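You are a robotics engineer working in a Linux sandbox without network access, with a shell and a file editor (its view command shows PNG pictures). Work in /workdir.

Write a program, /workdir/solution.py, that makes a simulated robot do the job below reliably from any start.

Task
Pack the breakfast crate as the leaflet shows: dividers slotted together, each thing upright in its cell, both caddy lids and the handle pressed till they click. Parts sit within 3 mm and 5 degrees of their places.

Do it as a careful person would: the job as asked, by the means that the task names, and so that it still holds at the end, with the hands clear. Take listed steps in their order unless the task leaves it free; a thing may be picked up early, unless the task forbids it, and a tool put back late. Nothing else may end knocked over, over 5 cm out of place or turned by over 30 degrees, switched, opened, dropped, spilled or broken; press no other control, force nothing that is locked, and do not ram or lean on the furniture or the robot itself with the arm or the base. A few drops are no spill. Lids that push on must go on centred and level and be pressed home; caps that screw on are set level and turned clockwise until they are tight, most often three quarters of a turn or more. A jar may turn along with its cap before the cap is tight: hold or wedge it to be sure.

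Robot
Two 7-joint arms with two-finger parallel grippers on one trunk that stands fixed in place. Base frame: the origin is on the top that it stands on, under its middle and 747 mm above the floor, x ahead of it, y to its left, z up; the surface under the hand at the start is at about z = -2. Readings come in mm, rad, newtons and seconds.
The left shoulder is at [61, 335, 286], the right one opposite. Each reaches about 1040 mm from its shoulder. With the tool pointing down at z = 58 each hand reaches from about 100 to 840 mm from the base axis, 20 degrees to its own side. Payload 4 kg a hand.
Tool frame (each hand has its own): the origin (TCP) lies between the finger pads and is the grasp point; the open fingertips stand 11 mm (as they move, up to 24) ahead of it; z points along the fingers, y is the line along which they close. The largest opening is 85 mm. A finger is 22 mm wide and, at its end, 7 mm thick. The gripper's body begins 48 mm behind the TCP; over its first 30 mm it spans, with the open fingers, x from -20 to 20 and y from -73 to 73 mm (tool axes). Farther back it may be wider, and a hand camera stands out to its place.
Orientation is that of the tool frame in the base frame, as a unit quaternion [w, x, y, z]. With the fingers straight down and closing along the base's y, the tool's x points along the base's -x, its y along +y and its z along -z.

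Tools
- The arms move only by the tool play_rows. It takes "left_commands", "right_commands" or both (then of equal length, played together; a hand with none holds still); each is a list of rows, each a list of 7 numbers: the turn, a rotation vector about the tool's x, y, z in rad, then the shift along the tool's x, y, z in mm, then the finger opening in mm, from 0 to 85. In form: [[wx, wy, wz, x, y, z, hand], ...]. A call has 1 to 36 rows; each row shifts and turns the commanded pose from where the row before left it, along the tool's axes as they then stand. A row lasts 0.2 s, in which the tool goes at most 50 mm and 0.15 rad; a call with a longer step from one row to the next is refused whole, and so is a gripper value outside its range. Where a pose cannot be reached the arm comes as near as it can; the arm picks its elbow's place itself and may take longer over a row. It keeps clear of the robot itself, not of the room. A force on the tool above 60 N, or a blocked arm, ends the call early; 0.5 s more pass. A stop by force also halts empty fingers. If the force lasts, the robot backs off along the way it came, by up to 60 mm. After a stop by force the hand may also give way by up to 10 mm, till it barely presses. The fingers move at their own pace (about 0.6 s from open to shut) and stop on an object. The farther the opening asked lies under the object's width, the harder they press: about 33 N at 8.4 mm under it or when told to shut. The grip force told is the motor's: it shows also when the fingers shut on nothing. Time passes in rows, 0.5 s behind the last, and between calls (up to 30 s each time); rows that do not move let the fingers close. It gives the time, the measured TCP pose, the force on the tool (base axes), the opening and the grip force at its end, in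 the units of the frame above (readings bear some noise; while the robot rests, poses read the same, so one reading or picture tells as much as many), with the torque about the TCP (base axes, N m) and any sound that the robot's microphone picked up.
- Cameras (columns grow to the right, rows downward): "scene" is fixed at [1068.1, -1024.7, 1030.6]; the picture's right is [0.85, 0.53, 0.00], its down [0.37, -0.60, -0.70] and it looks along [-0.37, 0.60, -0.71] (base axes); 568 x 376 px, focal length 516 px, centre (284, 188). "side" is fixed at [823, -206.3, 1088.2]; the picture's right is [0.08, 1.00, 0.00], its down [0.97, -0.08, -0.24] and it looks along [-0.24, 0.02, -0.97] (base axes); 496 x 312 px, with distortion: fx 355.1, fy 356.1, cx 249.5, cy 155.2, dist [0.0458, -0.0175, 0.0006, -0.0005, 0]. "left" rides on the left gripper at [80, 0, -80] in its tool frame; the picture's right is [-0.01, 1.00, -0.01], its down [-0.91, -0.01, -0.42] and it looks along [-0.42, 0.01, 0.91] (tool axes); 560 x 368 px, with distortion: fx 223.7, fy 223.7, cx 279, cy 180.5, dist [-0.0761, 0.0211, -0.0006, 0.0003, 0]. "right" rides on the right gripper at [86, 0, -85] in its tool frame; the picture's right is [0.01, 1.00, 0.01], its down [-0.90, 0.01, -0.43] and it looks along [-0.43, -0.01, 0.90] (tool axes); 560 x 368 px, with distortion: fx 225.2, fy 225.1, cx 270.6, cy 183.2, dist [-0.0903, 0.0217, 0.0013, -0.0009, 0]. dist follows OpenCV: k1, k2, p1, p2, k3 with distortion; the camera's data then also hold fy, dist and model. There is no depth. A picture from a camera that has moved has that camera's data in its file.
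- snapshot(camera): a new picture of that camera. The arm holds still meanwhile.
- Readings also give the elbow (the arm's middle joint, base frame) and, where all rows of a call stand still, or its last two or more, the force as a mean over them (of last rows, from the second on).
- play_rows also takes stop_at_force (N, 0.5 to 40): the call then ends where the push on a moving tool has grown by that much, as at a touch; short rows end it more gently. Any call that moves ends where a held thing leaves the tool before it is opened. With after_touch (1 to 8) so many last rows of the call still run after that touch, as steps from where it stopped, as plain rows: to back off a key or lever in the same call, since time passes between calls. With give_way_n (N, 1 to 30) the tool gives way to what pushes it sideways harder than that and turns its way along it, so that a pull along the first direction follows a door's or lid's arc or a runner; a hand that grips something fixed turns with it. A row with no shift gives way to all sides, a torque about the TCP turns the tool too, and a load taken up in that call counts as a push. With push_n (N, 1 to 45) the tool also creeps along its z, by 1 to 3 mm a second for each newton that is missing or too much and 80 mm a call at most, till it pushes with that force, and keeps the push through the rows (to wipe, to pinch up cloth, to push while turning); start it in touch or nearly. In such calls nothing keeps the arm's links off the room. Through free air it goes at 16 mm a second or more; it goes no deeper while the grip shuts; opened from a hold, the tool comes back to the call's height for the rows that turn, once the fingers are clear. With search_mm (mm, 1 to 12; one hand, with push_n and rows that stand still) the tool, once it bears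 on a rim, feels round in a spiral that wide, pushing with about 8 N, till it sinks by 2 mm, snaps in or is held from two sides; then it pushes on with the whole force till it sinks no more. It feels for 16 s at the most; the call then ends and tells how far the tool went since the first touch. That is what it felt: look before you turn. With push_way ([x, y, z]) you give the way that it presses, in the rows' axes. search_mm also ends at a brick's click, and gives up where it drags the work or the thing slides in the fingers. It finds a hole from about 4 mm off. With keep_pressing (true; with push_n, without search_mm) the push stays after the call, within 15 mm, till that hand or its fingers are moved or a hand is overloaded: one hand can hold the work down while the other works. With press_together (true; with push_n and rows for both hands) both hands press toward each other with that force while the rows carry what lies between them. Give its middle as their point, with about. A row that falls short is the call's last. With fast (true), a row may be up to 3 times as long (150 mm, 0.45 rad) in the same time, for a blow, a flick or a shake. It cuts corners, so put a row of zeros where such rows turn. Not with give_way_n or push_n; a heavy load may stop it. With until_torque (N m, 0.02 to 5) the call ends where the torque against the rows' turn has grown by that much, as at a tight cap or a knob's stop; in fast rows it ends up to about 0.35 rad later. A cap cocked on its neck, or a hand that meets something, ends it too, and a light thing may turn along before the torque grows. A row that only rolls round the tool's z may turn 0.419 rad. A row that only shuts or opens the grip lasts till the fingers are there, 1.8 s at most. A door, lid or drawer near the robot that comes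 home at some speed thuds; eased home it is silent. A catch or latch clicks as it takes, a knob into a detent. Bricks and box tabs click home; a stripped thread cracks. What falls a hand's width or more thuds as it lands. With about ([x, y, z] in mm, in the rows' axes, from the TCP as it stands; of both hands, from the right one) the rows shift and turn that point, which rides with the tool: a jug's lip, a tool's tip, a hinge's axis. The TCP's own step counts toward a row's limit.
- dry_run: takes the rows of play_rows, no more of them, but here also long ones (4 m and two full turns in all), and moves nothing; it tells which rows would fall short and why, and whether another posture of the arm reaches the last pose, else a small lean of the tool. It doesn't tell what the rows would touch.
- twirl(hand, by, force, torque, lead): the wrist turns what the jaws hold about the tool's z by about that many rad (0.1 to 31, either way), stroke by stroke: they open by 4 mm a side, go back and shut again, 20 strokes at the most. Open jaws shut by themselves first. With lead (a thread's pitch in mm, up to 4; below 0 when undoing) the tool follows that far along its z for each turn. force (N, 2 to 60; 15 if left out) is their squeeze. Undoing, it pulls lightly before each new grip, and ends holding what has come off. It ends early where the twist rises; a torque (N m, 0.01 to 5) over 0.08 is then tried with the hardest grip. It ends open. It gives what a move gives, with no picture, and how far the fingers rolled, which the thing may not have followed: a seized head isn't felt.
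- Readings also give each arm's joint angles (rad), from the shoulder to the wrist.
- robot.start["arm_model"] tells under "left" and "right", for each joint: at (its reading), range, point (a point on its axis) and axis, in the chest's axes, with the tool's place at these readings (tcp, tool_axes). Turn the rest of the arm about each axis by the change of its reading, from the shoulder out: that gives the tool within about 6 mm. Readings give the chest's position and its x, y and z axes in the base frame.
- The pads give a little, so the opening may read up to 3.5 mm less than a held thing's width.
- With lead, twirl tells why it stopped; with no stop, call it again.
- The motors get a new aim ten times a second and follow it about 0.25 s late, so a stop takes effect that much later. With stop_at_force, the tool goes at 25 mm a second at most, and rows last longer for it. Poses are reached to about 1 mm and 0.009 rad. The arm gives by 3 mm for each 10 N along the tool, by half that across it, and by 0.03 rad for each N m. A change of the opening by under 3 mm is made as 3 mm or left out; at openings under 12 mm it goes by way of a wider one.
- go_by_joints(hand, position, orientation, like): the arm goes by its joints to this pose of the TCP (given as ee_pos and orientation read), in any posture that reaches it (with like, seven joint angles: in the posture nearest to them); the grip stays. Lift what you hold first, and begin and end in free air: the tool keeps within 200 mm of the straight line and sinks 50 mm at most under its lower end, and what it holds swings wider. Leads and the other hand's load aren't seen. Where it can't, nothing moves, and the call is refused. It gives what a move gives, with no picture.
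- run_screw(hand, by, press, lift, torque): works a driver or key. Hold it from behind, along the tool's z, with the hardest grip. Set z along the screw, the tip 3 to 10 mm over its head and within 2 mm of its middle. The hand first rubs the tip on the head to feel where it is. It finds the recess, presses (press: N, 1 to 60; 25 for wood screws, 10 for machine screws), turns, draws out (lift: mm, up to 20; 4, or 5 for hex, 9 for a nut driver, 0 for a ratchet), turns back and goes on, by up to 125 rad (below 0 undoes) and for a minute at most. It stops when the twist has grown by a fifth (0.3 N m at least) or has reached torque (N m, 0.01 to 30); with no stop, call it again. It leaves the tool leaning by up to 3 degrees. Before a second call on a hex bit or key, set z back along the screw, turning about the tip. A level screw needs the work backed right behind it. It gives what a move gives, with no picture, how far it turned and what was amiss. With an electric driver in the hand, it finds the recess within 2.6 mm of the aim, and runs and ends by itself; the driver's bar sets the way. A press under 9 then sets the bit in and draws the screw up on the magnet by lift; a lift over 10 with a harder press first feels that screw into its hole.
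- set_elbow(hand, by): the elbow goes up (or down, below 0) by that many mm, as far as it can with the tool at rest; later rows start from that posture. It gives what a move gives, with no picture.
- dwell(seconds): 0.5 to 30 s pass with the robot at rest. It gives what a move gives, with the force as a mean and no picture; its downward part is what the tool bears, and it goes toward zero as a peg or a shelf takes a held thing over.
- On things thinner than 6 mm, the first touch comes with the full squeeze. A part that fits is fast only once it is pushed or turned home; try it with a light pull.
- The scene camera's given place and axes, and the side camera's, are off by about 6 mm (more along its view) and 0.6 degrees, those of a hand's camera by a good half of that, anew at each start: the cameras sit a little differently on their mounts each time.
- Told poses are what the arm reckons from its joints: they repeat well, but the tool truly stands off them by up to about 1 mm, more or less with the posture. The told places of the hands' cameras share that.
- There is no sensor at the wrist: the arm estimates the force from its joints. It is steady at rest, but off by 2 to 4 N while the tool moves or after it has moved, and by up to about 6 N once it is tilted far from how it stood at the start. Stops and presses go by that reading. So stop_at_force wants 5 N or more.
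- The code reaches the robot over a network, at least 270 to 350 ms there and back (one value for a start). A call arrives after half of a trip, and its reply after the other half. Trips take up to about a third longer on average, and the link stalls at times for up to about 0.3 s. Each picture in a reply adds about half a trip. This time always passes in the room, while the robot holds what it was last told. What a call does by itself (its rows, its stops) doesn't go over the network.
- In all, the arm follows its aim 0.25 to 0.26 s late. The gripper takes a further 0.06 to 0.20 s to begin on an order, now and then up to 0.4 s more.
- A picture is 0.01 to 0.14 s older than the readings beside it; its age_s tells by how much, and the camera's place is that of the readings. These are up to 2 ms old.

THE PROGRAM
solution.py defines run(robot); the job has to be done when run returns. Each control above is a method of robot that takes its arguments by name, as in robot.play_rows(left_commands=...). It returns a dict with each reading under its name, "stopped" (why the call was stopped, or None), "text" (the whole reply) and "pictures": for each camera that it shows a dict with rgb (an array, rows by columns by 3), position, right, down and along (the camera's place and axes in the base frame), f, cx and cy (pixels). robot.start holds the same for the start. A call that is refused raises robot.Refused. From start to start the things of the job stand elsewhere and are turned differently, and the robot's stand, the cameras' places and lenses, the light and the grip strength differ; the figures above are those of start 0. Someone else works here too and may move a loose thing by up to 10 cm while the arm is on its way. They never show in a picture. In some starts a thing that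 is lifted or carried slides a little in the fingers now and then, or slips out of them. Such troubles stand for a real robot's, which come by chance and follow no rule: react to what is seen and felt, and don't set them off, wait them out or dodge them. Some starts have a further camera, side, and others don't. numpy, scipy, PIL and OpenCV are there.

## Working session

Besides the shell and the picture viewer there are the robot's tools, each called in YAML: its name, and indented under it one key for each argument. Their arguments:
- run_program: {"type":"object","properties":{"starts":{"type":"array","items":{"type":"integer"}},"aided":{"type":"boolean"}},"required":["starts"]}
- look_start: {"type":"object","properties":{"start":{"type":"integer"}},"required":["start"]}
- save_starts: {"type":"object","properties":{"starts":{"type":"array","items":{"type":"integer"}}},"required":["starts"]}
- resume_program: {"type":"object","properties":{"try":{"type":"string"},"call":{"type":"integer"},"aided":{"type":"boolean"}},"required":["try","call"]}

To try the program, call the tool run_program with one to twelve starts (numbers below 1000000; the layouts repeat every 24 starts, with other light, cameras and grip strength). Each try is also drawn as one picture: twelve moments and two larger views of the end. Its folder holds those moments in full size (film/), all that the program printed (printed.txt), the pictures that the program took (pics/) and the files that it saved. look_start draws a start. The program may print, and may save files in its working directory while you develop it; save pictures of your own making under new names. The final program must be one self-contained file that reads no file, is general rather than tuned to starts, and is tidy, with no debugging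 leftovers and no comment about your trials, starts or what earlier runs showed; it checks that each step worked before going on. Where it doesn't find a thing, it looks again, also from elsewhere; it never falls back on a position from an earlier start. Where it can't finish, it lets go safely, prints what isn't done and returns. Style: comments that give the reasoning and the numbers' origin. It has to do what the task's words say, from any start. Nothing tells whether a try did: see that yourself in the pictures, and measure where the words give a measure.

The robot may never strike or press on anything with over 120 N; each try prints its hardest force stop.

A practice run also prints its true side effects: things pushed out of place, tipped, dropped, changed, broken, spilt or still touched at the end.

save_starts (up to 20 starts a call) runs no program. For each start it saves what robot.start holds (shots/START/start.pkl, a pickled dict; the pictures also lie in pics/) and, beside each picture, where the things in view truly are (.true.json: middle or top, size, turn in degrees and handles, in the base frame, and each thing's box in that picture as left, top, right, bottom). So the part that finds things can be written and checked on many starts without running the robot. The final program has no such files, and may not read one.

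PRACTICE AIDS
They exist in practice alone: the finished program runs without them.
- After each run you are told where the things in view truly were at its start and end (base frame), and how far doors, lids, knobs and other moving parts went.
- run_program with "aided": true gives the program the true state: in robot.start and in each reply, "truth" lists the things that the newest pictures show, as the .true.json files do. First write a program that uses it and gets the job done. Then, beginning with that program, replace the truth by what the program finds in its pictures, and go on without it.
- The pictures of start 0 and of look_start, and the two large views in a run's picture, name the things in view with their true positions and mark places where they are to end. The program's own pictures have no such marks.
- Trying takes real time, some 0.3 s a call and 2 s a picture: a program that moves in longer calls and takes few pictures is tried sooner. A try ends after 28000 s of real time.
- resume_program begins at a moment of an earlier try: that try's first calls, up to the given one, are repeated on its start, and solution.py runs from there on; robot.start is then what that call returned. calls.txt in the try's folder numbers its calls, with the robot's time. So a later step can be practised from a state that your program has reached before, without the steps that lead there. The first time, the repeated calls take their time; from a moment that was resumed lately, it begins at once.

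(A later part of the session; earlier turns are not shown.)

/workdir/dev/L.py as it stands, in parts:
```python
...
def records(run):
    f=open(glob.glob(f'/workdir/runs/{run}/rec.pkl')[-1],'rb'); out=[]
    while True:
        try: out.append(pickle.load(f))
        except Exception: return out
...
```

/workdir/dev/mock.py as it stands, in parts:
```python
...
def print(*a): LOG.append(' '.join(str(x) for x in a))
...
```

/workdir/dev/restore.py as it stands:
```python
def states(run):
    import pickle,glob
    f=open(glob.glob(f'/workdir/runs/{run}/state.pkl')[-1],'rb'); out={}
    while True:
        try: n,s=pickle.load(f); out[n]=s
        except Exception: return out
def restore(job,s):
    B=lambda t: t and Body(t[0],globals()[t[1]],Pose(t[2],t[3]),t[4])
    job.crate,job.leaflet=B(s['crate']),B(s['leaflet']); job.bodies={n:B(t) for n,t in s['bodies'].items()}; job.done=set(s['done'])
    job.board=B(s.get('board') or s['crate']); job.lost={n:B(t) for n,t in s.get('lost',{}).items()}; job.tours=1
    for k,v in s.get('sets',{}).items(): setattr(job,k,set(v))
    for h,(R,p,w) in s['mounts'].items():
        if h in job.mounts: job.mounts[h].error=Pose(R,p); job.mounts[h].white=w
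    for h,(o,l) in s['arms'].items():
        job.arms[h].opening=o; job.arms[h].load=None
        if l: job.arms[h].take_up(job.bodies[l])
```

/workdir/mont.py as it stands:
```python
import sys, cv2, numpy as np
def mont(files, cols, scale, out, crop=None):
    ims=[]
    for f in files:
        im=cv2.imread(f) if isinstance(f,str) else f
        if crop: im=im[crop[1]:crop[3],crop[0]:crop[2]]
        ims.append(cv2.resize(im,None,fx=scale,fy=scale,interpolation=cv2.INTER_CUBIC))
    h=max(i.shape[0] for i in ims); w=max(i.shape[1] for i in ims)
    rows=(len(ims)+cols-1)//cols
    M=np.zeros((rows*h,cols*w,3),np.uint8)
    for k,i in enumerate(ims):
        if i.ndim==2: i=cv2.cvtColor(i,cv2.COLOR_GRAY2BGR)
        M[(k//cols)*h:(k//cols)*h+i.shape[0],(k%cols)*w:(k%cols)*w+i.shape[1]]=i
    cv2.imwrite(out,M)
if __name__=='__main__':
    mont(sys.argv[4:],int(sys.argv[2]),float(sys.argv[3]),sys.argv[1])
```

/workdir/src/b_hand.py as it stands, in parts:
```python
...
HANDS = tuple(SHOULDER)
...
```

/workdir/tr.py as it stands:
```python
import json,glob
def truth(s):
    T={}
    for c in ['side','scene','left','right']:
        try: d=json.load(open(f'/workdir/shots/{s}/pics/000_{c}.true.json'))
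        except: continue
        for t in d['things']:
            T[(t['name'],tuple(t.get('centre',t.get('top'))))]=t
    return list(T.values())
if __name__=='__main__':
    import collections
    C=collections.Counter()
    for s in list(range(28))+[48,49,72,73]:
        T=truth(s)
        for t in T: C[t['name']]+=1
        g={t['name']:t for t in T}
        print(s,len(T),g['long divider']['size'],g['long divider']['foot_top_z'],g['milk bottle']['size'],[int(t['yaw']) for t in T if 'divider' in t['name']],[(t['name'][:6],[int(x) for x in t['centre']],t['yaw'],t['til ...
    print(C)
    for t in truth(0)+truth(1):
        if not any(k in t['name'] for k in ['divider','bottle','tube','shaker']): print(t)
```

View /workdir/runs/012_start33/film.png

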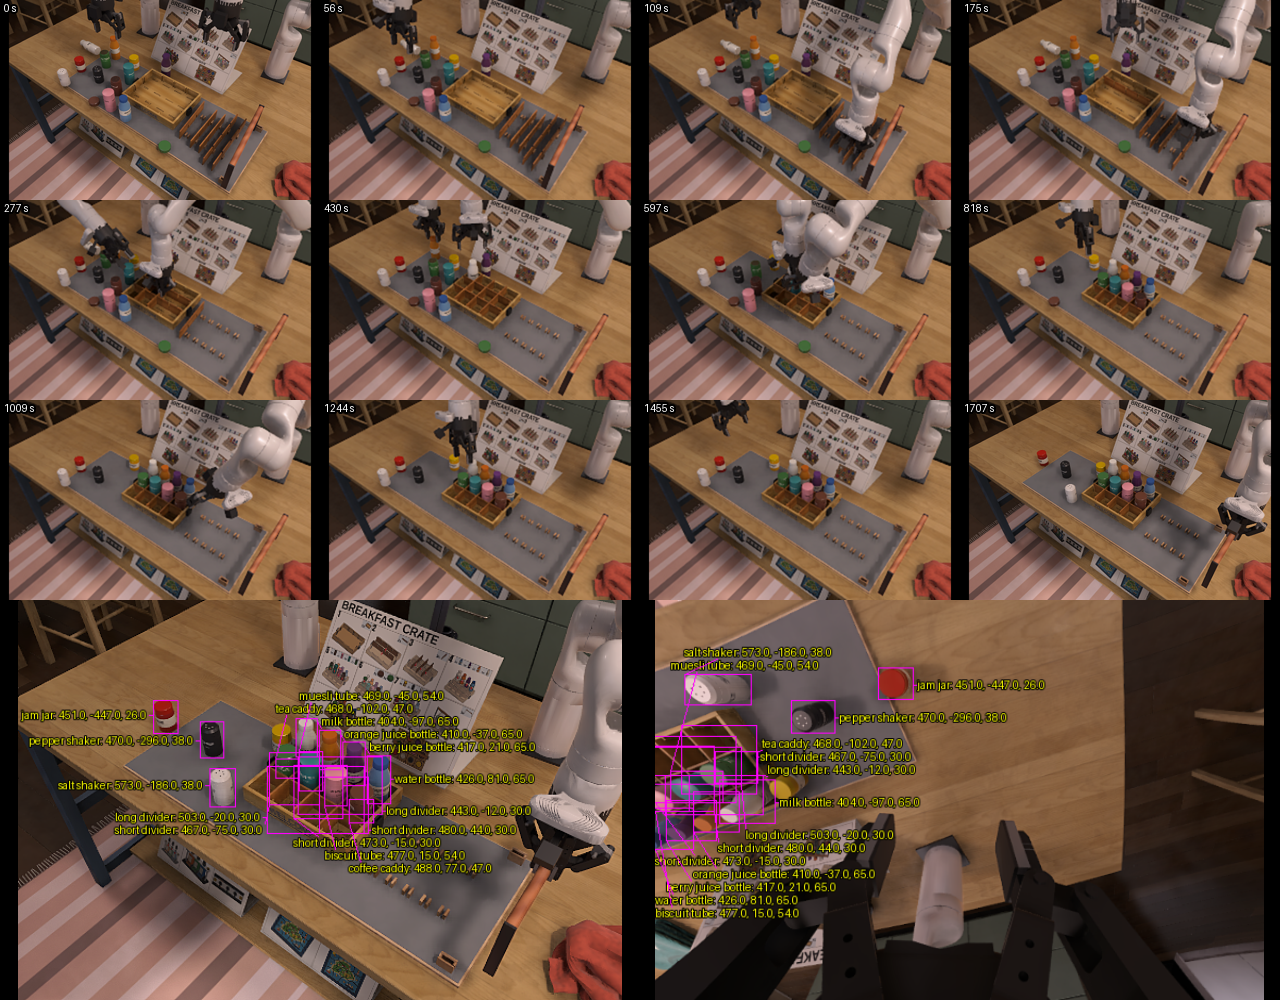

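```bash
cd /workdir; grep real runs/012*/log.txt; grep -v "anchor\| look \| grip \|stopped in row" runs/012_start35/log.txt | cut -c1-150 | head -175
```

```text
runs/012_start33/log.txt:1156 real 2121.9620175361633 2039.1556434631348
runs/012_start35/log.txt:1171 real 2122.5338628292084 2038.8787178993225
60 {}
60 long divider 1 79.9
60   pick long divider 1 left -3.4 room 3.0 8 [ 0.  0. 44.] [551. 271.  49.] [ 0. -0. -1.]
77     load [ 0.7  0.  -0.2] 0.0 [[0.91, 44.0], [0.81, 92.0]]  -0.09
80     down [-0.1  0.  -0.4] [-0.6  1.3  6.2] 0
87     packed long divider 1 [-0.2 -0.2 -0.4] 0.5 [[0.85, 88.0], [0.68, 74.0]] 0.67
87 long divider 2 135.8
87   merit -99 {'handle': 98.6, 'short divider 1': 0, 'short divider 2': 0, 'short divider 3': 0}
87   pick handle left -0.4 room 40.0 45 [  0.   0. 128.] [548. 373. 134.] [-0.01 -0.   -1.  ]
98   set down handle [ 30. 427. 119.]
101     down [-0.3 -0.2  1.5] [0.2 1.2 2.1]
103   pick long divider 2 left -0.4 room 16.6 16 [ 0.  0. 44.] [557. 317.  46.] [ 0. -0. -1.]
121     load [ 0.5 -0.  -2.8] 0.0 [[0.8, 42.0], [0.81, 89.0]]  -0.1
124     down [ 0.9  0.5 -0.3] [-2.9  2.4  7.2] 0
131     packed long divider 2 [-0.2 -0.2  0. ] 0.5 [[0.86, 96.0], [0.78, 82.0]] 0.75
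131 short divider 1 199.6
131   pick short divider 3 left -0.3 room 11.8 16 [ 0.  0. 44.] [551. 180.  49.] [ 0. -0. -1.]
148     load [-0.  -0.  -0.3] -0.5 [[0.55, 39.0], [0.71, 67.0]]  -0.1
151     down [-0.1  0.1 -0.3] [0.1 0.4 5. ] 0
158     packed short divider 1 [-0.1 -0.5 -0.1] 0.3 [[0.85, 77.0], [0.74, 51.0]] 0.74
158 short divider 2 241.9
158   pick short divider 3 left -0.3 room 11.7 16 [ 0.  0. 44.] [554. 249.  49.] [ 0. -0. -1.]
173     load [-0.7  0.   4.4] -0.6 [[0.74, 41.0], [0.71, 67.0]] slid 0.17
176     down [-0.5  0.3 22.1] [-1.7  2.5  2.1] 0
177     pushed [-0.3 -0.2 22.1] [-5.9  4.  12.1] 0
180     load [3.5 0.  1.2] 5.7 [[0.67, 38.0], [0.66, 66.0]] slid 0.05
183     down [ 1.2  0.2 -2.3] [-1.6  3.5  4.9] 0
190     packed short divider 2 [-0.1 -0.6 -0.3] 0.3 [[0.76, 70.0], [0.78, 50.0]] 0.71
190 short divider 3 285.9
190   pick short divider 3 left -0.3 room 19.6 16 [ 0.  0. 44.] [553. 215.  49.] [ 0. -0. -1.]
207     load [0.9 0.  1.1] 0.7 [[0.83, 40.0], [0.69, 66.0]]  -0.05
210     down [ 0.6  0.7 -1.3] [-1.3  1.   3.3] 0
215     packed short divider 3 [-0.1 -0.3 -0.1] 0.2 [[0.82, 77.0], [0.86, 48.0]] 0.77
215 milk 319.2
215   pick milk right -0.1 room 40.0 47 [  0.   0. 119.] [ 379. -435.  115.] [ 0.  0. -1.]
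232     load [ 0.5 -0.  -0.2] -0.3 [[0.7, 52.0], [0.89, 50.0]]  -0.1
238     down [-0.3  0.3  0.4] [1.4 1.3 0.6] 0
247     packed milk [-0.5  0.7  0. ] 0.0 [[0.95, 64.0], [0.86, 54.0]] 0.87
247 orange juice 366.4
247   pick orange juice right -0.1 room 40.0 47 [  0.   0. 119.] [ 483. -264.  123.] [ 0.  0. -1.]
263     load [ 0.2 -0.   0.3] -0.1 [[0.79, 52.0], [0.75, 50.0]]  -0.09
268     down [ 0.1  0.1 -0. ] [-0.5  0.7  1.1] 0
277     packed orange juice [ 0.  -0.1  0. ] 0.0 [[0.94, 64.0], [0.67, 54.0]] 0.78
277 berry juice 406.2
277   pick berry juice right -0.4 room 9.6 47 [  0.   0. 119.] [ 405. -263.  123.] [ 0.  0. -1.]
286 berry juice: it slipped out of the fingers
286 water 421.5
301    searched berry juice [ 406. -263.   54.] -> (array([ 404., -262.,    5.]), 0)
301   pick water right -0.1 room 33.5 47 [  0.   0. 119.] [ 649. -233.  123.] [ 0.  0. -1.]
316     load [-0.1  0.   0.2] -0.1 [[0.86, 52.0], [0.71, 52.0]]  -0.1
321     down [ 1.   0.2 -0.6] [ 0.2 -0.6  5.1] 0
330     packed water [ 1.  -1.1 -0. ] 0.0 [[0.93, 64.0], [0.71, 57.0]] 0.77
330 berry juice 480.5
330   pick berry juice right -0.4 room 9.1 47 [  0.   0. 119.] [ 404. -262.  123.] [ 0.  0. -1.]
347     load [-0.  -0.   0.2] 0.1 [[0.8, 52.0], [0.77, 52.0]]  -0.1
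353     down [-0.6  0.4  0.1] [-1.4 -0.6  3.2] 0
362     packed berry juice [ 0.6 -0.   0. ] 0.0 [[0.89, 64.0], [0.7, 54.0]] 0.74
362 tea 522.4
362   pick tea right -0.0 room 32.6 60 [ 0.  0. 75.] [ 587. -194.   79.] [ 0.  0. -1.]
379     load [0.9 0.  0.2] 1.1 [[0.87, 49.0], [0.8, 47.0]]  -0.09
385     down [-0.2  0.7  0.2] [-1.5  0.4  2.1] 0
392     packed tea [-0.8 -0.5  0. ] 0.0 [[0.88, 64.0], [0.66, 45.0]] 0.47
392 muesli 562.0
392   pick muesli right -0.3 room 40.0 61 [ 0.  0. 87.] [ 657. -115.   92.] [ 0.  0. -1.]
411     load [ 0.1 -0.   1.3] -0.4 [[0.9, 49.0], [0.85, 57.0]]  -0.1
416     down [ 0.   0.3 -0.9] [-0.7 -2.2  6.8] 0
425     packed muesli [ 0.3 -0.3  0. ] 0.0 [[0.91, 72.0], [0.74, 50.0]] 0.79
425 biscuits 608.8
425   pick biscuits right -0.2 room 40.0 61 [ 0.  0. 87.] [ 403. -208.   92.] [ 0.  0. -1.]
441     load [-0.1  0.   1.4] -0.2 [[0.86, 49.0], [0.84, 57.0]]  -0.1
447     down [-0.6  0.5 -1.4] [-1.5  0.8  4.2] 0
452     packed biscuits [ 0.7  0.5 -0. ] 0.0 [[0.89, 72.0], [0.78, 49.0]] 0.8
452 coffee 645.4
452   pick coffee right -0.2 room 40.0 60 [ 0.  0. 75.] [ 430. -317.   79.] [ 0.  0. -1.]
469     load [1.9 0.  0.7] 1.5 [[0.76, 47.0], [0.69, 47.0]]  -0.09
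475     down [ 0.3  1.6 -0.5] [0.4 2.6 5.3] 0
484     packed coffee [ 0.1  1.6 -0. ] 0.0 [[0.85, 64.0], [0.6, 46.0]] 0.64
484 tea lid 686.8
484   pick tea lid left -4.8 room 1.0 60 [ 0.  0. 25.] [656.  17.  29.] [-0.02 -0.01 -1.  ]
504     load [-0.1  0.  -0.9] -0.1 [[0.88, 24.0], [0.82, 21.0]]  -0.1
504     packed tea [-0.7 -0.7  0. ] 0.0 [[0.79, 53.0], [0.76, 38.0]] 0.45
507     down [-0.5 -0.2  1.1] [-1.1  2.8  8. ] 0
508     pushed [-0.6 -0.7  1. ] [-1.8  3.5 12. ] 0
519     on top 1.4 [0.2 1.5 3.9]
520       # a touch in row 4; it went on from row 10 / heard: snap
520     press 15 [-0.3  0.5 16.2] [-0.2  0.3  1.3] 1
522     on top 1.4 [0.2 1.  5.3]
526     packed tea lid [-0.1 -1.2  0. ] 0.0 [[0.84, 42.0], [0.63, 43.0]] 0.65
526 coffee lid 754.6
526   pick coffee lid left -3.2 room 1.4 60 [ 0.  0. 25.] [645.  72.  29.] [-0.04 -0.03 -1.  ]
543     load [-1.   0.   1.3] 0.7 [[0.78, 25.0], [0.28, 24.0]]  -0.1
543     packed coffee [-1.9  1.4  0. ] 0.0 [[0.67, 53.0], [0.59, 37.0]] 0.54
546     down [ 0.8 -0.2 -0.4] [-1.7  1.7  9.2] 1
547     pushed [ 1.1 -0.4 -0.5] [-2.2  1.9 12.2] 1
556     on top 1.8 [0.3 1.6 1.2]
557       # a touch in row 4; it went on from row 10 / heard: snap
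557     press 15 [ 0.2  0.2 15.9] [0.  1.7 1.5] 2
559     on top 0.7 [0.2 2.4 5. ]
563     packed coffee lid [0.3 2.2 0. ] 0.0 [[0.76, 42.0], [0.13, 42.0]] 0.41
563 coffee lid: it isn't seen in its place
563 coffee lid 807.5
577    searched coffee lid [514.  91.  77.] -> False
633 coffee lid: it isn't in sight
633 coffee lid 898.2
693 coffee lid: it isn't in sight
693 coffee lid 980.9
753 coffee lid: it isn't in sight
753 coffee lid 1061.4
813 coffee lid: it isn't in sight
813 coffee lid 1141.7
873 coffee lid: it isn't in sight
873 jam 1223.8
873   pick jam right -0.1 room 19.4 58 [ 0.  0. 69.] [ 617. -440.   65.] [ 0.  0. -1.]
890     load [-1.3 -0.   2.2] -0.5 [[0.86, 57.0], [0.34, 59.0]]  -0.1
896     down [ 0.1  0.1 -0.8] [ 0.1 -1.1  6.1] 2
903     packed jam [ 3.6 -0.2 -0. ] 0.0 [[0.87, 79.0], [0.13, 54.0]] 0.53
920     packed jam [ 6.7  3.9 -0. ] 0.0 [[0.54, 59.0]] 0.47
953 jam: the crate isn't where it was
953 salt 1337.1
953   pick salt right -0.4 room 10.5 58 [ 0.  0. 71.] [ 477. -177.   76.] [ 0.  0. -1.]
971    no way left [419. -58. 189.] [ 0.58 -0.   -0.82]
971    no way left [422.  -5. 178.] [ 0.57 -0.23 -0.79]
983 salt: the crate isn't where it was
983 salt 1390.1
983 salt: its place is out of reach
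983 salt 1390.1
983 salt: its place is out of reach
983 pepper 1390.1
983   set down salt [ -59. -427.   62.]
988     down [ 0.5 -0.4 -9. ] [0.8 3.3 8.1]
990   pick pepper right -1.6 room 9.9 58 [-5.  0. 72.] [ 666. -366.   76.] [ 0.21  0.   -0.98]
1002 pepper: its place is out of reach
1002 pepper 1422.9
1002 pepper: its place is out of reach
1002 pepper 1422.9
1002 pepper: its place is out of reach
1002 honey 1422.9
1002   set down pepper [ 114. -426.   63.]
1005     down [ 0.4 -0.3  0.5] [0.7 1.2 6.3]
1007   pick honey right -2.2 room 11.4 58 [-4.  2. 70.] [ 508. -389.   74.] [ 0.18 -0.1  -0.98]
1011    weak salt 0.25 [ 0.3 60. ]
1011 honey: the salt isn't where it was
1011 jam 1437.4
1027    searched salt [ 433. -422.  -13.] -> (array([ 400., -426.,   16.]), 90)
1027 jam: its place is out of reach
1027 salt 1460.2
1027   pick salt right -2.6 room 1.7 60 [10.  1. 29.] [ 429. -428.   26.] [-0.01  0.   -1.  ]
1038   meet -8.3 [  49. -267.  197.] [-0.    0.71 -0.71] [-0.   -0.71 -0.71] room 12.2
1044     load [-0.1 -0.  -0.4] 0.1 [[0.77, 60.0], [0.64, 75.0]]  -0.09
1052 salt: its place is out of reach
1052 salt 1505.6
1052 salt: its place is out of reach
1052 salt 1505.6
1052 salt: its place is out of reach
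1052 pepper 1505.6
1052   set down salt [118. 355.  71.]
1055     down [ 0.3 -0.   0.6] [-1.3  1.1  1.4]
1057   pick pepper right -1.7 room 17.1 58 [-5.  0. 72.] [ 605. -430.   68.] [ 0.21 -0.01 -0.98]
1069 pepper: its place is out of reach
1069 pepper 1535.7
1069 pepper: its place is out of reach
1069 pepper 1535.7
1069 pepper: its place is out of reach
1069 honey 1535.7
1069   set down pepper [ -59. -421.   62.]
1072     down [ 0.1 -0.5  0.6] [ 2.1 -0.3  1.3]
1074   pick honey right -2.2 room 11.4 58 [-4.  2. 70.] [ 508. -389.   74.] [ 0.18 -0.1  -0.98]
1078    weak pepper 0.49 [ 0.73 54.  ]
1087    dry right right hand would fall short: row 5, 6 (row 5: joint 4 at its end (1 is at the shoulder); short by 1.0 mm and 0.07 rad; another postu
1088    dry right right hand would fall short: row 5, 6, 7, 8 (row 5: joint 4 at its end (1 is at the shoulder); short by 2.0 mm and 0.14 rad; no clea
1088    no way right [694. 138. 137.] [ 0.37  0.3  -0.98]
1091    dry right right hand would fall short: row 5, 6 (row 5: joint 4 at its end (1 is at the shoulder); short by 1.0 mm and 0.07 rad; another postu
1092    dry right right hand would fall short: row 5, 6, 7, 8 (row 5: joint 4 at its end (1 is at the shoulder); short by 2.0 mm and 0.14 rad; no clea
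1092    no way right [694. 138. 137.] [ 0.37  0.3  -0.98]
1092 honey: its place is out of reach
```

```bash
cd /workdir; cat src/c_view.py; cat dev/see.py
```

```text
# ----------------------------------------------------------------------------------------------
# Pictures, and the fitting of a known shape to the edges in them
# ----------------------------------------------------------------------------------------------

CLEAR_EDGE = 0.05       # a slope of the tones (per pixel) that is surely an edge: five times the grain


def tones_of(rgb):
    """Brightness and two colour differences, on a log scale so that shade changes them little."""
    # The offset of 25 grey levels keeps the grain of dark parts small. Colour counts about twice as
    # much as brightness, since shadows and wood grain have next to none.
    mix = np.array([[1 / 3, 1 / 3, 1 / 3], [1.2, -1.2, 0], [0.5, 0.5, -1.0]], np.float32)
    return np.log(np.asarray(rgb, np.float32) + 25) @ mix.T


def orientations(tones):
    """Edges as strength (0 to 1) times cosine and sine of twice their normal's angle from the first axis."""
    gx, gy = np.gradient(tones, axis=(0, 1))
    field = np.stack([(gx * gx - gy * gy).sum(-1), 2 * (gx * gy).sum(-1)], -1)
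    return field / (norm(field)[..., None] + CLEAR_EDGE ** 2)


class Mount:
    """How a camera truly sits against its told place: a small pose in the camera's own axes."""

    def __init__(self):
        self.error, self.white = Pose(), np.ones(3)


class View:
    """One picture with its camera. `cover` holds those parts of the robot that may be in the way."""

    def __init__(self, picture, mount, cover):
        self.mount = mount
        self.told = Pose(np.array([picture["right"], picture["down"], picture["along"]], float).T,
                         picture["position"])
        self.cover = cover.only(cover.distances(self.told.p[None])[:, 0] > 25)      # but for its own housing
        self.focal = vec(picture["f"], picture.get("fy", picture["f"]))
        self.centre = vec(picture["cx"], picture["cy"]) - 0.5
        self.lens = np.array(picture.get("dist", np.zeros(5)), float)
        self.rgb = np.asarray(picture["rgb"], np.uint8)
        self.size = vec(*self.rgb.shape[1::-1])

    @property
    def pose(self):
        return self.told * self.mount.error

    def smooth(self):
        return cv2.GaussianBlur(self.rgb.astype(np.float32), (0, 0), 0.6)

    def field(self):
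        return orientations(tones_of(self.smooth))

    def open(self):
        """1 where a pixel shows the room, 0 where it shows the robot."""
        width, height = self.size.astype(int)
        pixels = np.stack(np.meshgrid(np.arange(3.5, width, 8), np.arange(3.5, height, 8)), -1)
        far = self.pose.p + 2500 * self.rays(pixels.reshape(-1, 2))
        free = ~self.cover.hides(far, self.pose.p, 3).reshape(pixels.shape[:2])
        return cv2.resize(free.astype(np.uint8), (width, height), interpolation=cv2.INTER_NEAREST)

    def rays(self, pixels):
        matrix = np.array([[self.focal[0], 0, self.centre[0]], [0, self.focal[1], self.centre[1]], [0, 0, 1]])
        flat = cv2.undistortPoints(np.array(pixels, float)[:, None], matrix, self.lens)[:, 0]
        return unit(np.column_stack([flat, np.ones(len(flat))])) @ self.pose.R.T

    def project(self, points):
        """Pixels of the points, and whether they lie in the picture."""
        q = self.pose.local(points)
        depth = np.maximum(q[..., 2], 1)
        x, y = q[..., 0] / depth, q[..., 1] / depth
        k1, k2, p1, p2, k3 = self.lens
        r = np.minimum(x * x + y * y, 4)
        radial = 1 + r * (k1 + r * (k2 + r * k3)) + 2 * (p1 * y + p2 * x)
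        u = (x * radial + p2 * r) * self.focal[0] + self.centre[0]
        v = (y * radial + p1 * r) * self.focal[1] + self.centre[1]
        inside = (depth > 15) & (r < 4) & (u > 3) & (u < self.size[0] - 4) & (v > 3) & (v < self.size[1] - 4)
        return np.stack([u, v], -1), inside

    def sees(self, points, others=None):
        seen = self.project(points)[1]
        seen[seen] = ~self.cover.hides(points[seen], self.pose.p, 2.5)
        if others is not None:
            seen[seen] = ~others.hides(points[seen], self.pose.p, -0.5)
        return seen

    def sample(self, pixels, image=None):
        """The picture at a table of pixels. OpenCV takes tables of 1 to 32767 rows."""
        if not pixels.size:
            return np.zeros(pixels.shape[:2] + (3,))
        return np.concatenate([cv2.remap(self.smooth if image is None else image, np.float32(pixels[k:k + 30000]), None,
                                         cv2.INTER_LINEAR, borderMode=cv2.BORDER_REPLICATE)
                               for k in range(0, len(pixels), 30000)])


class Edges:
    """The edges that one view shows within `reach` mm of the outline of a body."""

    def __init__(self, body, view, others, reach):
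        points, tangents, lighter = body.outline(view.pose.p)
        seen = view.sees(points, others)
        self.view, self.points, self.count = view, points[seen], int(seen.sum())
        if not self.count:
            return
        nearby = view.project(self.points[:, None] + 0.1 * np.eye(4, 3))[0]
        self.pixels, flow = nearby[:, 3], (nearby[:, :3] - nearby[:, 3:]) / 0.1
        along = unit((flow * tangents[seen, :, None]).sum(1))
        across = along[:, ::-1] * (1, -1)
        self.gain = (flow * across[:, None]).sum(-1)       # pixels across the edge for each mm moved
        limit = np.clip(reach * norm(self.gain), 2, 24)[:, None]
        steps = np.arange(-np.ceil(limit.max()) - 1.5, np.ceil(limit.max()) + 1.6, 0.5)
        line = self.pixels[:, None] + steps[:, None] * across[:, None]
        before, on, after = (view.sample(line + k * along[:, None]) for k in (-1.2, 0, 1.2))
        profile = (before + on + after) / 3
        # An edge lies where the plain grey levels are steepest; the log scale would pull it to the dark side.
        slope = norm(profile[:, 2:] - profile[:, :-2])
        left, mid, right = slope[:, :-2], slope[:, 1:-1], slope[:, 2:]
        offset = steps[2:-2] + 0.25 * (right - left) / np.maximum(2 * mid - left - right, 1e-6)
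        peak = (mid >= left) & (mid > right) & (np.abs(offset) <= limit)
        # What changes along the outline as well is texture or another thing's edge, not this one's.
        tones = tones_of(profile)
        rise = tones[:, 3:-1] - tones[:, 1:-3]
        drift = norm(tones_of(after) - tones_of(before))[:, 2:-2] / 2.4
        contrast = np.where(peak, np.maximum(norm(rise) - 1.5 * drift, 0), 0)
        strength = contrast ** 2 / (contrast ** 2 + (CLEAR_EDGE / 2) ** 2)
        strength[rise[..., 0] * (self.gain * lighter[seen]).sum(1)[:, None] < 0] *= 0.2
        best = (strength * contrast ** 0.3 * (1 - 0.6 * np.minimum((offset / limit) ** 2, 1))).argmax(1)
        rows = np.arange(self.count)
        self.strength = strength[rows, best]
        self.offset = np.where(self.strength > 0, offset[rows, best], 0)


def robust_step(design, offsets, strength, prior_design, prior_offsets, width):
    """Least squares in which offsets far beyond `width` pixels lose their say."""
    step = np.zeros(design.shape[1])
    for spread in (3 * width, 2 * width, width, width, width):
        weight = strength / (1 + ((offsets - design @ step) / spread) ** 2) ** 2
        step = np.linalg.solve((design.T * weight) @ design + prior_design.T @ prior_design,
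                               (design.T * weight) @ offsets + prior_design.T @ prior_offsets)
    return step


def fit(body, views, others=None, reaches=(6, 3, 1.5), free="xyzRPY", frame=None):
    """Moves a body onto its edges. `free`: shifts x y z, turns R P Y about these axes, s for size.

    The axes are those of `frame`, or the base's at the body's middle.
    """
    columns = ["xyzRPYs".index(letter) for letter in free]
    damping = np.diag(vec(0.3, 0.3, 0.3, 12, 12, 12, 60)[columns])
    for reach in reaches:
        found = [e for e in (Edges(body, view, others, reach) for view in views) if e.count]
        if not found:
            break
        views = [e.view for e in found]
        points, gain, offset, strength = (np.concatenate([getattr(e, key) for e in found])
                                          for key in ("points", "gain", "offset", "strength"))
        axes = frame or Pose(p=body.middle)
        design = np.column_stack([gain @ axes.R, cross(points - axes.p, gain) @ axes.R,
                                  (gain * (points - body.pose.p)).sum(1)])
        step = np.zeros(7)
        step[columns] = robust_step(design[:, columns], offset, strength, damping, np.zeros(len(columns)),
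                                    np.maximum(0.4 * reach * norm(gain), 0.9))
        body.pose = body.pose.turned(rot(axes.R @ step[3:6]), axes.p).shifted(axes.R @ step[:3])
        body.scale *= 1 + step[6]
    return body


def support(body, views, others=None, within=1.0):
    """The share of a body's visible outline that lies on an edge, and how many points were visible."""
    hits = count = 0
    for view in views:
        edges = Edges(body, view, others, 1.5 * within)
        if edges.count:
            width = np.maximum(within * norm(edges.gain), 1.0)
            hits += (edges.strength * np.exp(-0.5 * (edges.offset / width) ** 4)).sum()
            count += edges.count
    return hits / max(count, 1), count


def edge_votes(view, points, tangents):
    """For points (tries by outline points): how well an edge runs along the tangents there, -1 to 1."""
    pixels, inside = view.project(points)
    middle = points[len(points) // 2]
    du, dv = unit(view.project(middle + 0.1 * tangents)[0] - view.project(middle)[0]).T
    field = view.sample(pixels, view.field)
    return (field[..., 0] * (du * du - dv * dv) - field[..., 1] * (2 * du * dv)) * inside


def shift_search(body, views, reach, pitch, others=None, axes=np.eye(3)):
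    """Tries a body at all shifts within `reach` along the three axes and leaves it at the best."""
    counts = itertools.product(*(range(-int(r / pitch), int(r / pitch) + 1) for r in reach))
    shifts = pitch * np.array(list(counts)) @ axes.T
    score = -1e-6 * norm(shifts)
    for view in views:
        points, tangents, _ = body.outline(view.pose.p)
        seen = np.flatnonzero(view.sees(points, others))[::1 + len(points) // 80]
        if len(seen):
            score += np.maximum(edge_votes(view, points[seen] + shifts[:, None], tangents[seen]), 0).sum(1)
    body.pose = body.pose.shifted(shifts[score.argmax()])
    return body


def finger_view(views, camera):
    """The mean of one hand's pictures, in its tool frame: the open fingers stay sharp, the room blurs.

    The camera's mount is shifted so that the pads lie where they are known to be.
    """
    last = views[-1]
    picture = dict(rgb=np.mean([view.rgb for view in views], 0), position=camera.p, right=camera.x, down=camera.y,
                   along=camera.z, f=last.focal[0], fy=last.focal[1], cx=last.centre[0] + 0.5,
                   cy=last.centre[1] + 0.5, dist=last.lens)
    view = View(picture, last.mount, Solids.join([]))
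    pads = shift_search(Body("pads", PADS, Pose(), 1.0), [view], (13, 13, 13), 1.3)
    fit(pads, [view], reaches=(1.5, 1), free="xyz")
    view.mount.error = view.mount.error * Pose(p=-pads.pose.p @ camera.R)
    return view


def calibrate(crate, views, finger_views, reaches=(3, 2, 1.5, 1.5)):
    """Fits the crate and the cameras' mounts together.

    The fingers tell where a camera sits. An error in its aim turns with the wrist while the crate
    stays, so pictures from several turns of the wrist tell that. The priors are the told 3.5 mm and
    0.35 degrees, taken three times as firmly because neighbouring edge points err together.
    """
    mounts = [view.mount for view in finger_views]
    pads = Body("pads", PADS, Pose(), 1.0)
    firmness = 3 / vec(3.5, 3.5, 3.5, *[0.35 * DEG] * 3)
    prior = np.diag(np.concatenate([vec(0.1, 0.1, 0.1, 5, 30)] + [firmness] * len(mounts)))
    for reach in reaches:
        found = [Edges(crate, view, None, reach) for view in views] + [Edges(pads, v, None, 1) for v in finger_views]
        found = [e for e in found if e.count]
        blocks = []
        for e in found:
            camera, arm = e.view.pose, e.points - crate.pose.p
            block = np.zeros((e.count, len(prior)))
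            if e.view not in finger_views:
                block[:, :5] = np.column_stack([e.gain, cross(arm, e.gain)[:, 2], (e.gain * arm).sum(1)])
            first = 5 + 6 * mounts.index(e.view.mount)
            block[:, first:first + 3] = -e.gain @ camera.R
            block[:, first + 3:first + 6] = -cross(e.points - camera.p, e.gain) @ camera.R
            blocks.append(block)
        now = np.concatenate([np.zeros(5)] + [np.r_[m.error.p, rotvec(m.error.R)] for m in mounts])
        step = robust_step(np.concatenate(blocks), np.concatenate([e.offset for e in found]),
                           np.concatenate([e.strength for e in found]), prior, -prior @ now, max(0.4 * reach, 0.9))
        crate.pose = crate.pose.turned(rot(step[3] * UP), crate.pose.p).shifted(step[:3])
        crate.scale *= 1 + step[4]
        for mount, change in zip(mounts, step[5:].reshape(-1, 6)):
            mount.error = mount.error * Pose(rot(change[3:]), change[:3])


# usage: see.py run names scale cols n1 n2 ... (names: comma list, 'all' or '-'; 'z' suffix on scale crops round the first name)
from L import *
P=Past(sys.argv[1]); ims=[]; zoom=sys.argv[3].endswith('z'); sc=float(sys.argv[3].rstrip('z'))
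N=[n for a in sys.argv[5:] for n in (P.shots(*map(int,a.split('-'))) if '-' in a else [int(a)])]
for n in N:
    m=n
    while m+1<len(P.R) and P.R[m+1][0]=='snapshot': m+=1
    j=P.at(m); v=P.view(n)
    B=[] if sys.argv[2]=='-' else j.known() if sys.argv[2]=='all' else [j.crate if k=='crate' else j.bodies[k] for k in sys.argv[2].split(',') if k in j.bodies or k=='crate']
    im=overlay(v,B,sc,1.3,lambda b:j.around(b))
    if zoom and B:
        c=np.clip(v.project(B[0].middle)[0]*sc,(300,220),v.size*sc-(300,220)).astype(int); im=im[c[1]-220:c[1]+220,c[0]-300:c[0]+300].copy()
    cv2.putText(im,f'{n} {v.name}',(5,20),0,.6,(0,255,255),2); ims.append(im)
mont(ims,int(sys.argv[4]),1,'/workdir/v/a.png')
```

```bash
cd /workdir/dev; python see.py 012_start33 "milk" 1.4 2 230-255; cp ../v/a.png ../v/b.png; python see.py 012_start35 "short divider 2" 2.5z 2 170-180
```

```text
(no output)
```

View /workdir/v/b.png

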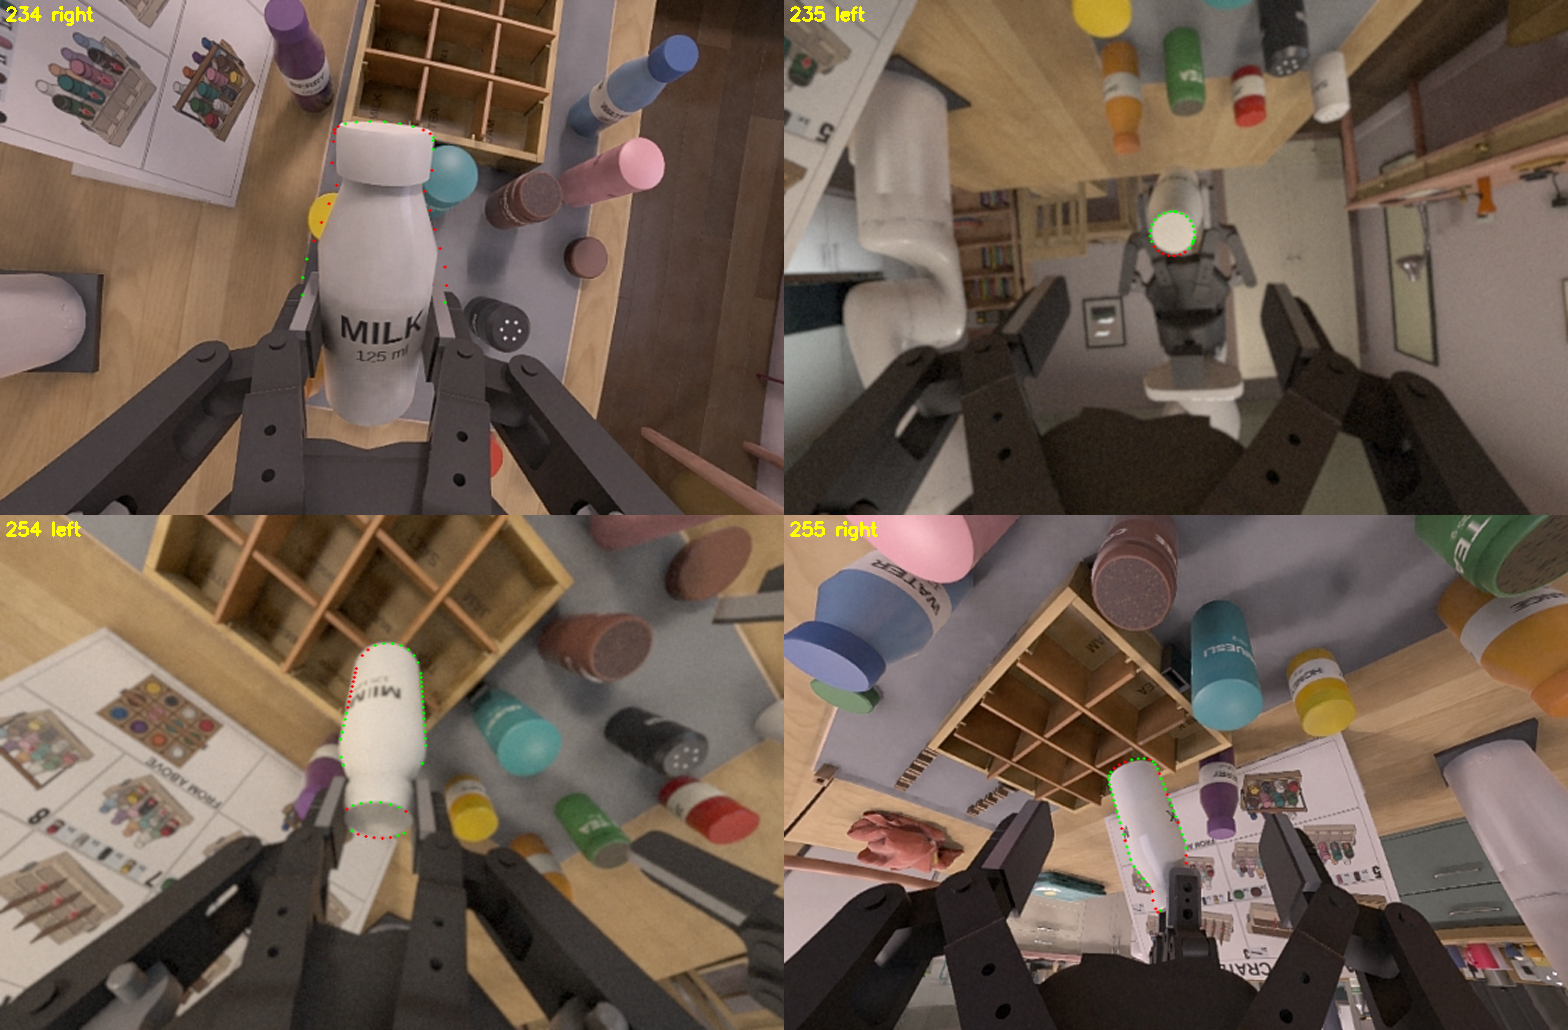

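View /workdir/v/a.png

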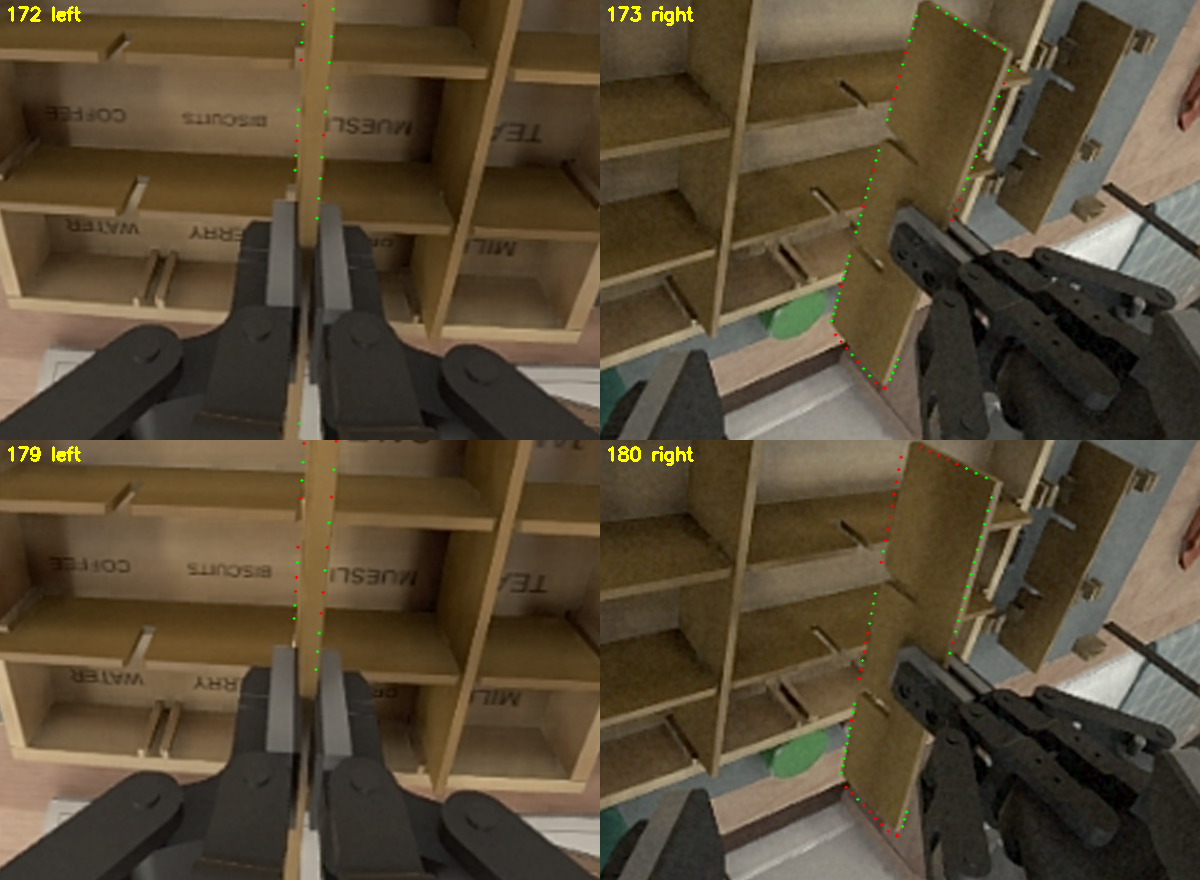

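```bash
cd /workdir; for d in runs/011*; do echo $d $(grep real $d/log.txt) $(stat -c '%w %y' $d/rec.pkl | cut -c12-19,48-55); done; cd dev; cat > /tmp/c.py <<'EOF'
import sys; sys.path.insert(0,'/workdir/dev')
from L import *
R=records(sys.argv[1])
for a in sys.argv[2:]:
  lo,hi=(a.split('-')*2)[:2]
  for n in range(int(lo),int(hi)+1):
    name,kw,o=R[n]
    hs=[h for h in HANDS if h+'_commands' in kw]
    ex={k:v for k,v in kw.items() if 'commands' not in k}
    if 'left_ee_pos' in o and hs:
        h=hs[0]; print(n,name,h,len(kw[h+'_commands']),ex,'t',o['clock'],o[h+'_ee_pos'],'w',o[h+'_gripper_width'],'g',o[h+'_grip_force'],'F',o[h+'_ft_force'],o.get('heard'),(o['stopped'] or '')[:150])
    else: print(n,name,ex,o.get('heard'))
EOF
cp /tmp/c.py calls.py; python calls.py 012_start35 282-290; python - <<'EOF'
from L import *
for r in ('012_start33','012_start35'):
    R=records(r); print([(n,o.get('heard')) for n,(a,k,o) in enumerate(R) if o.get('heard')])
print(R[286][2]['text'][:600])
EOF
cat L.py
```

```text
runs/011_start38 59 real 123.10366201400757 94.04823064804077 20:24:1020:26:13
runs/011_start40 59 real 128.14142966270447 82.49808883666992 20:25:2020:27:28
runs/011_start41 59 real 122.47388744354248 78.25832080841064 20:25:2020:27:22
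runs/011_start42 61 real 128.43303966522217 96.60310459136963 20:24:1420:26:23
runs/011_start44 59 real 121.42467832565308 77.45782375335693 20:25:1820:27:20
runs/011_start45 59 real 128.6294708251953 84.44866800308228 20:25:1920:27:28
runs/011_start46 59 real 140.83647179603577 104.73760771751404 20:24:0520:26:26
runs/011_start47 61 real 129.5010621547699 96.4750189781189 20:24:1520:26:25
282 play_rows right 2 {} t 414.4 [404.7, -262.8, 158.9] w 47.4 g 0.1 F [0.4, 0.5, 1.3] None 
283 play_rows right 1 {} t 415.5 [406.9, -263.3, 159.5] w 47.4 g 0.1 F [0.2, 2.0, 1.4] None 
284 play_rows right 8 {'stop_at_force': 9} t 417.9 [406.0, -263.0, 123.5] w 47.4 g 0.0 F [0.9, 1.5, -0.3] None 
285 play_rows right 1 {} t 419.8 [405.9, -263.1, 123.9] w 29.6 g 34.2 F [0.4, 0.7, 0.3] None 
286 play_rows right 5 {} t 421.5 [405.7, -263.1, 173.5] w 0.0 g 26.9 F [-1.2, 1.6, 0.4] None stopped in row 5 (right hand): the held thing left the tool; the commanded pose is now the measured one
287 dry_run {} None
288 play_rows left 13 {} t 425.3 [360.2, 505.6, 365.9] w 85.1 g 0.1 F [0.6, -0.5, 0.8] None 
289 dry_run {} None
290 play_rows right 4 {} t 427.3 [458.7, -263.6, 210.9] w 0.0 g 27.7 F [-0.4, 0.8, 1.9] None 
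[(517, 'snap'), (748, 'snap')]
[(520, 'snap'), (557, 'snap')]
clock: 421.5
left_ee_pos: [532.5, 45.5, 194.7]
left_orientation: [0.134, 0.889, 0.372, -0.228]
left_ft_force: [-2.1, 1.3, 0.2]
left_wrist_torque: [-0.05, -0.07, 0.28]
left_gripper_width: 85.1
left_grip_force: 0.1
left_joint angles: [0.077, 0.831, -0.405, 1.166, -0.227, 1.34, -1.103]
left_elbow: [368.0, 312.0, 572.0]
right_ee_pos: [405.7, -263.1, 173.5]
right_orientation: [0.002, 0.923, 0.384, 0.001]
right_ft_force: [-1.2, 1.6, 0.4]
right_wrist_torque: [-0.21, -0.2, -0.16]
right_gripper_width: 0.0
right_grip_force: 26.9
right_joint angles: [-0.675, 0.637, -1.297, 1.986, 0.709, 1.08, -0.154]
rig
import glob,sys,pickle,json,time,os
sys.path[:0]=['/workdir','/workdir/dev']
for f in sorted(glob.glob('/workdir/src/*.py')): exec(compile(open(f).read(),f,'exec'))
from mont import mont
from tr import truth
np.set_printoptions(precision=2,suppress=True,linewidth=170)
def rectv(v,o,ex,ey,xr,yr,sc,grid=10,gain=1):
    xs=np.arange(xr[0],xr[1],1/sc); ys=np.arange(yr[0],yr[1],1/sc)
    P=np.array(o)+xs[None,:,None]*np.array(ex)+ys[:,None,None]*np.array(ey)
    uv=v.project(P)[0].astype('f')
    im=cv2.remap(v.rgb[...,::-1].copy(),uv[...,0],uv[...,1],cv2.INTER_CUBIC)
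    im=(255*(im/255.)**(1/gain)).astype(np.uint8)
    if grid:
        for x in range(int(np.ceil(xr[0]/grid))*grid,xr[1],grid):
            for y in range(int(np.ceil(yr[0]/grid))*grid,yr[1],grid):
                cv2.circle(im,(int((x-xr[0])*sc),int((y-yr[0])*sc)),2 if x%(5*grid)==0 and y%(5*grid)==0 else 1,(0,0,255) if x==0 or y==0 else (0,255,0),-1)
    return im
def overlay(v,bodies,sc=2,gain=1.3,others=None,names=False):
    im=cv2.resize((255*(v.rgb[...,::-1]/255.)**(1/gain)).astype(np.uint8),None,fx=sc,fy=sc,interpolation=cv2.INTER_CUBIC)
    for b in bodies:
        e=Edges(b,v,others(b) if others else None,1.5)
        if not e.count: continue
        for p,o,s in zip(e.pixels,e.offset,e.strength):
            cv2.circle(im,tuple((((p+.5)*sc-.5)*8).astype(int)),7,(0,255,0) if s>.5 and abs(o)<1.2 else (0,0,255),-1,cv2.LINE_AA,3)
        if names: cv2.putText(im,b.name,tuple((e.pixels.mean(0)*sc).astype(int)),0,.45,(0,255,255),1,cv2.LINE_AA)
    return im
def records(run):
    f=open(glob.glob(f'/workdir/runs/{run}/rec.pkl')[-1],'rb'); out=[]
    while True:
        try: out.append(pickle.load(f))
        except Exception: return out
def load(run):
    R=records(run); rd=R[0][2]; M={c:Mount() for c in rd['pictures']}
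    first=[View(p,M[c],robot_solids(rd)) for c,p in rd['pictures'].items()]
    for v,c in zip(first,rd['pictures']): v.name=c
    V=[]
    for i,(n,kw,o) in enumerate(R[1:]):
        if n=='snapshot':
            c=kw['camera']; V.append(View(o['pictures'][c],M[c],robot_solids(rd))); V[-1].name=c; V[-1].rd=rd; V[-1].call=i+1
        elif 'clock' in o: rd=o
    return first,V,M
def prep(run,cache=True):
    first,V,M=load(run); cf=f'/workdir/runs/{run}/cal.pkl'
    if cache and os.path.exists(cf):
        c,E=pickle.load(open(cf,'rb'))
        for h in E: M[h].error=Pose(*E[h])
        return Body('crate',CRATE,Pose(c[0],c[1]),c[2]),[v for v in V if v.name in HANDS][:18],V,M
    crate=find_crate(first); H=[v for v in V if v.name in HANDS][:18]
    FV=[finger_view([v for v in H if v.name==h],tool_pose(u.rd,h).inverse()*u.told) for h in HANDS for u in [[v for v in H if v.name==h][0]]]
    crate=sharpen_crate(crate,H)
    calibrate(crate,H,FV)
    pickle.dump(((crate.pose.R,crate.pose.p,crate.scale),{h:(M[h].error.R,M[h].error.p) for h in M}),open(cf,'wb'))
    return crate,H,V,M
def surveys(): return sorted([os.path.basename(os.path.dirname(p)) for p in glob.glob('/workdir/runs/00[5-9]*/rec.pkl') if '005_start12' not in p],key=lambda r:int(r.split('start')[1])%24)
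SH={'bottle':BOTTLE,'tube':TUBE,'caddy':CADDY,'jar':JAR,'shaker':SHAKER}
def true_bodies(T,crate):
    out=[]
    for t in T:
        c=vec(*t['centre']); k=t['name'].split()[-1]
        if k=='divider':
            sh=LONG if 'long' in t['name'] else SHORT; R=rot(t['yaw']*DEG*UP)
        else:
            sh=SH[k]; a=level((t['yaw']+90)*DEG)
            if a@(c-crate.point(35,-250,0))<0: a=-a
            R=turn_onto(UP,a*np.sin(t['tilt']*DEG)+UP*np.cos(t['tilt']*DEG))
        out.append(Body(t['name'].split()[0],sh,Pose(R,c-R[:,2]*sh.height*crate.scale/2),crate.scale))
    return out
def start_of(run): return int(run.split('start')[1].split('_')[0])
exec(open('/workdir/dev/restore.py').read())
class Past:
    """offline access to a recorded run"""
    def __init__(s,run):
        s.R=records(run); s.S=states(run); s.start=s.R[0][2]; s.job=Job(s)
    def at(s,n):
        s.job.readings=[o for _,_,o in s.R[:n+1] if 'clock' in o and 'left_ee_pos' in o][-1]
        restore(s.job,s.S[min([k for k in s.S if k>=n] or [max(s.S)])]); return s.job
    def view(s,n):
        rd=[o for _,_,o in s.R[:n+1] if 'clock' in o and 'left_ee_pos' in o][-1]; c=s.R[n][1]['camera']
        v=View(s.R[n][2]['pictures'][c],s.job.mounts[c],robot_solids(rd)); v.name=c; v.call=n; return v
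    def shots(s,a=0,b=10**6): return [i for i,r in enumerate(s.R) if r[0]=='snapshot' and a<=i<=b]
```

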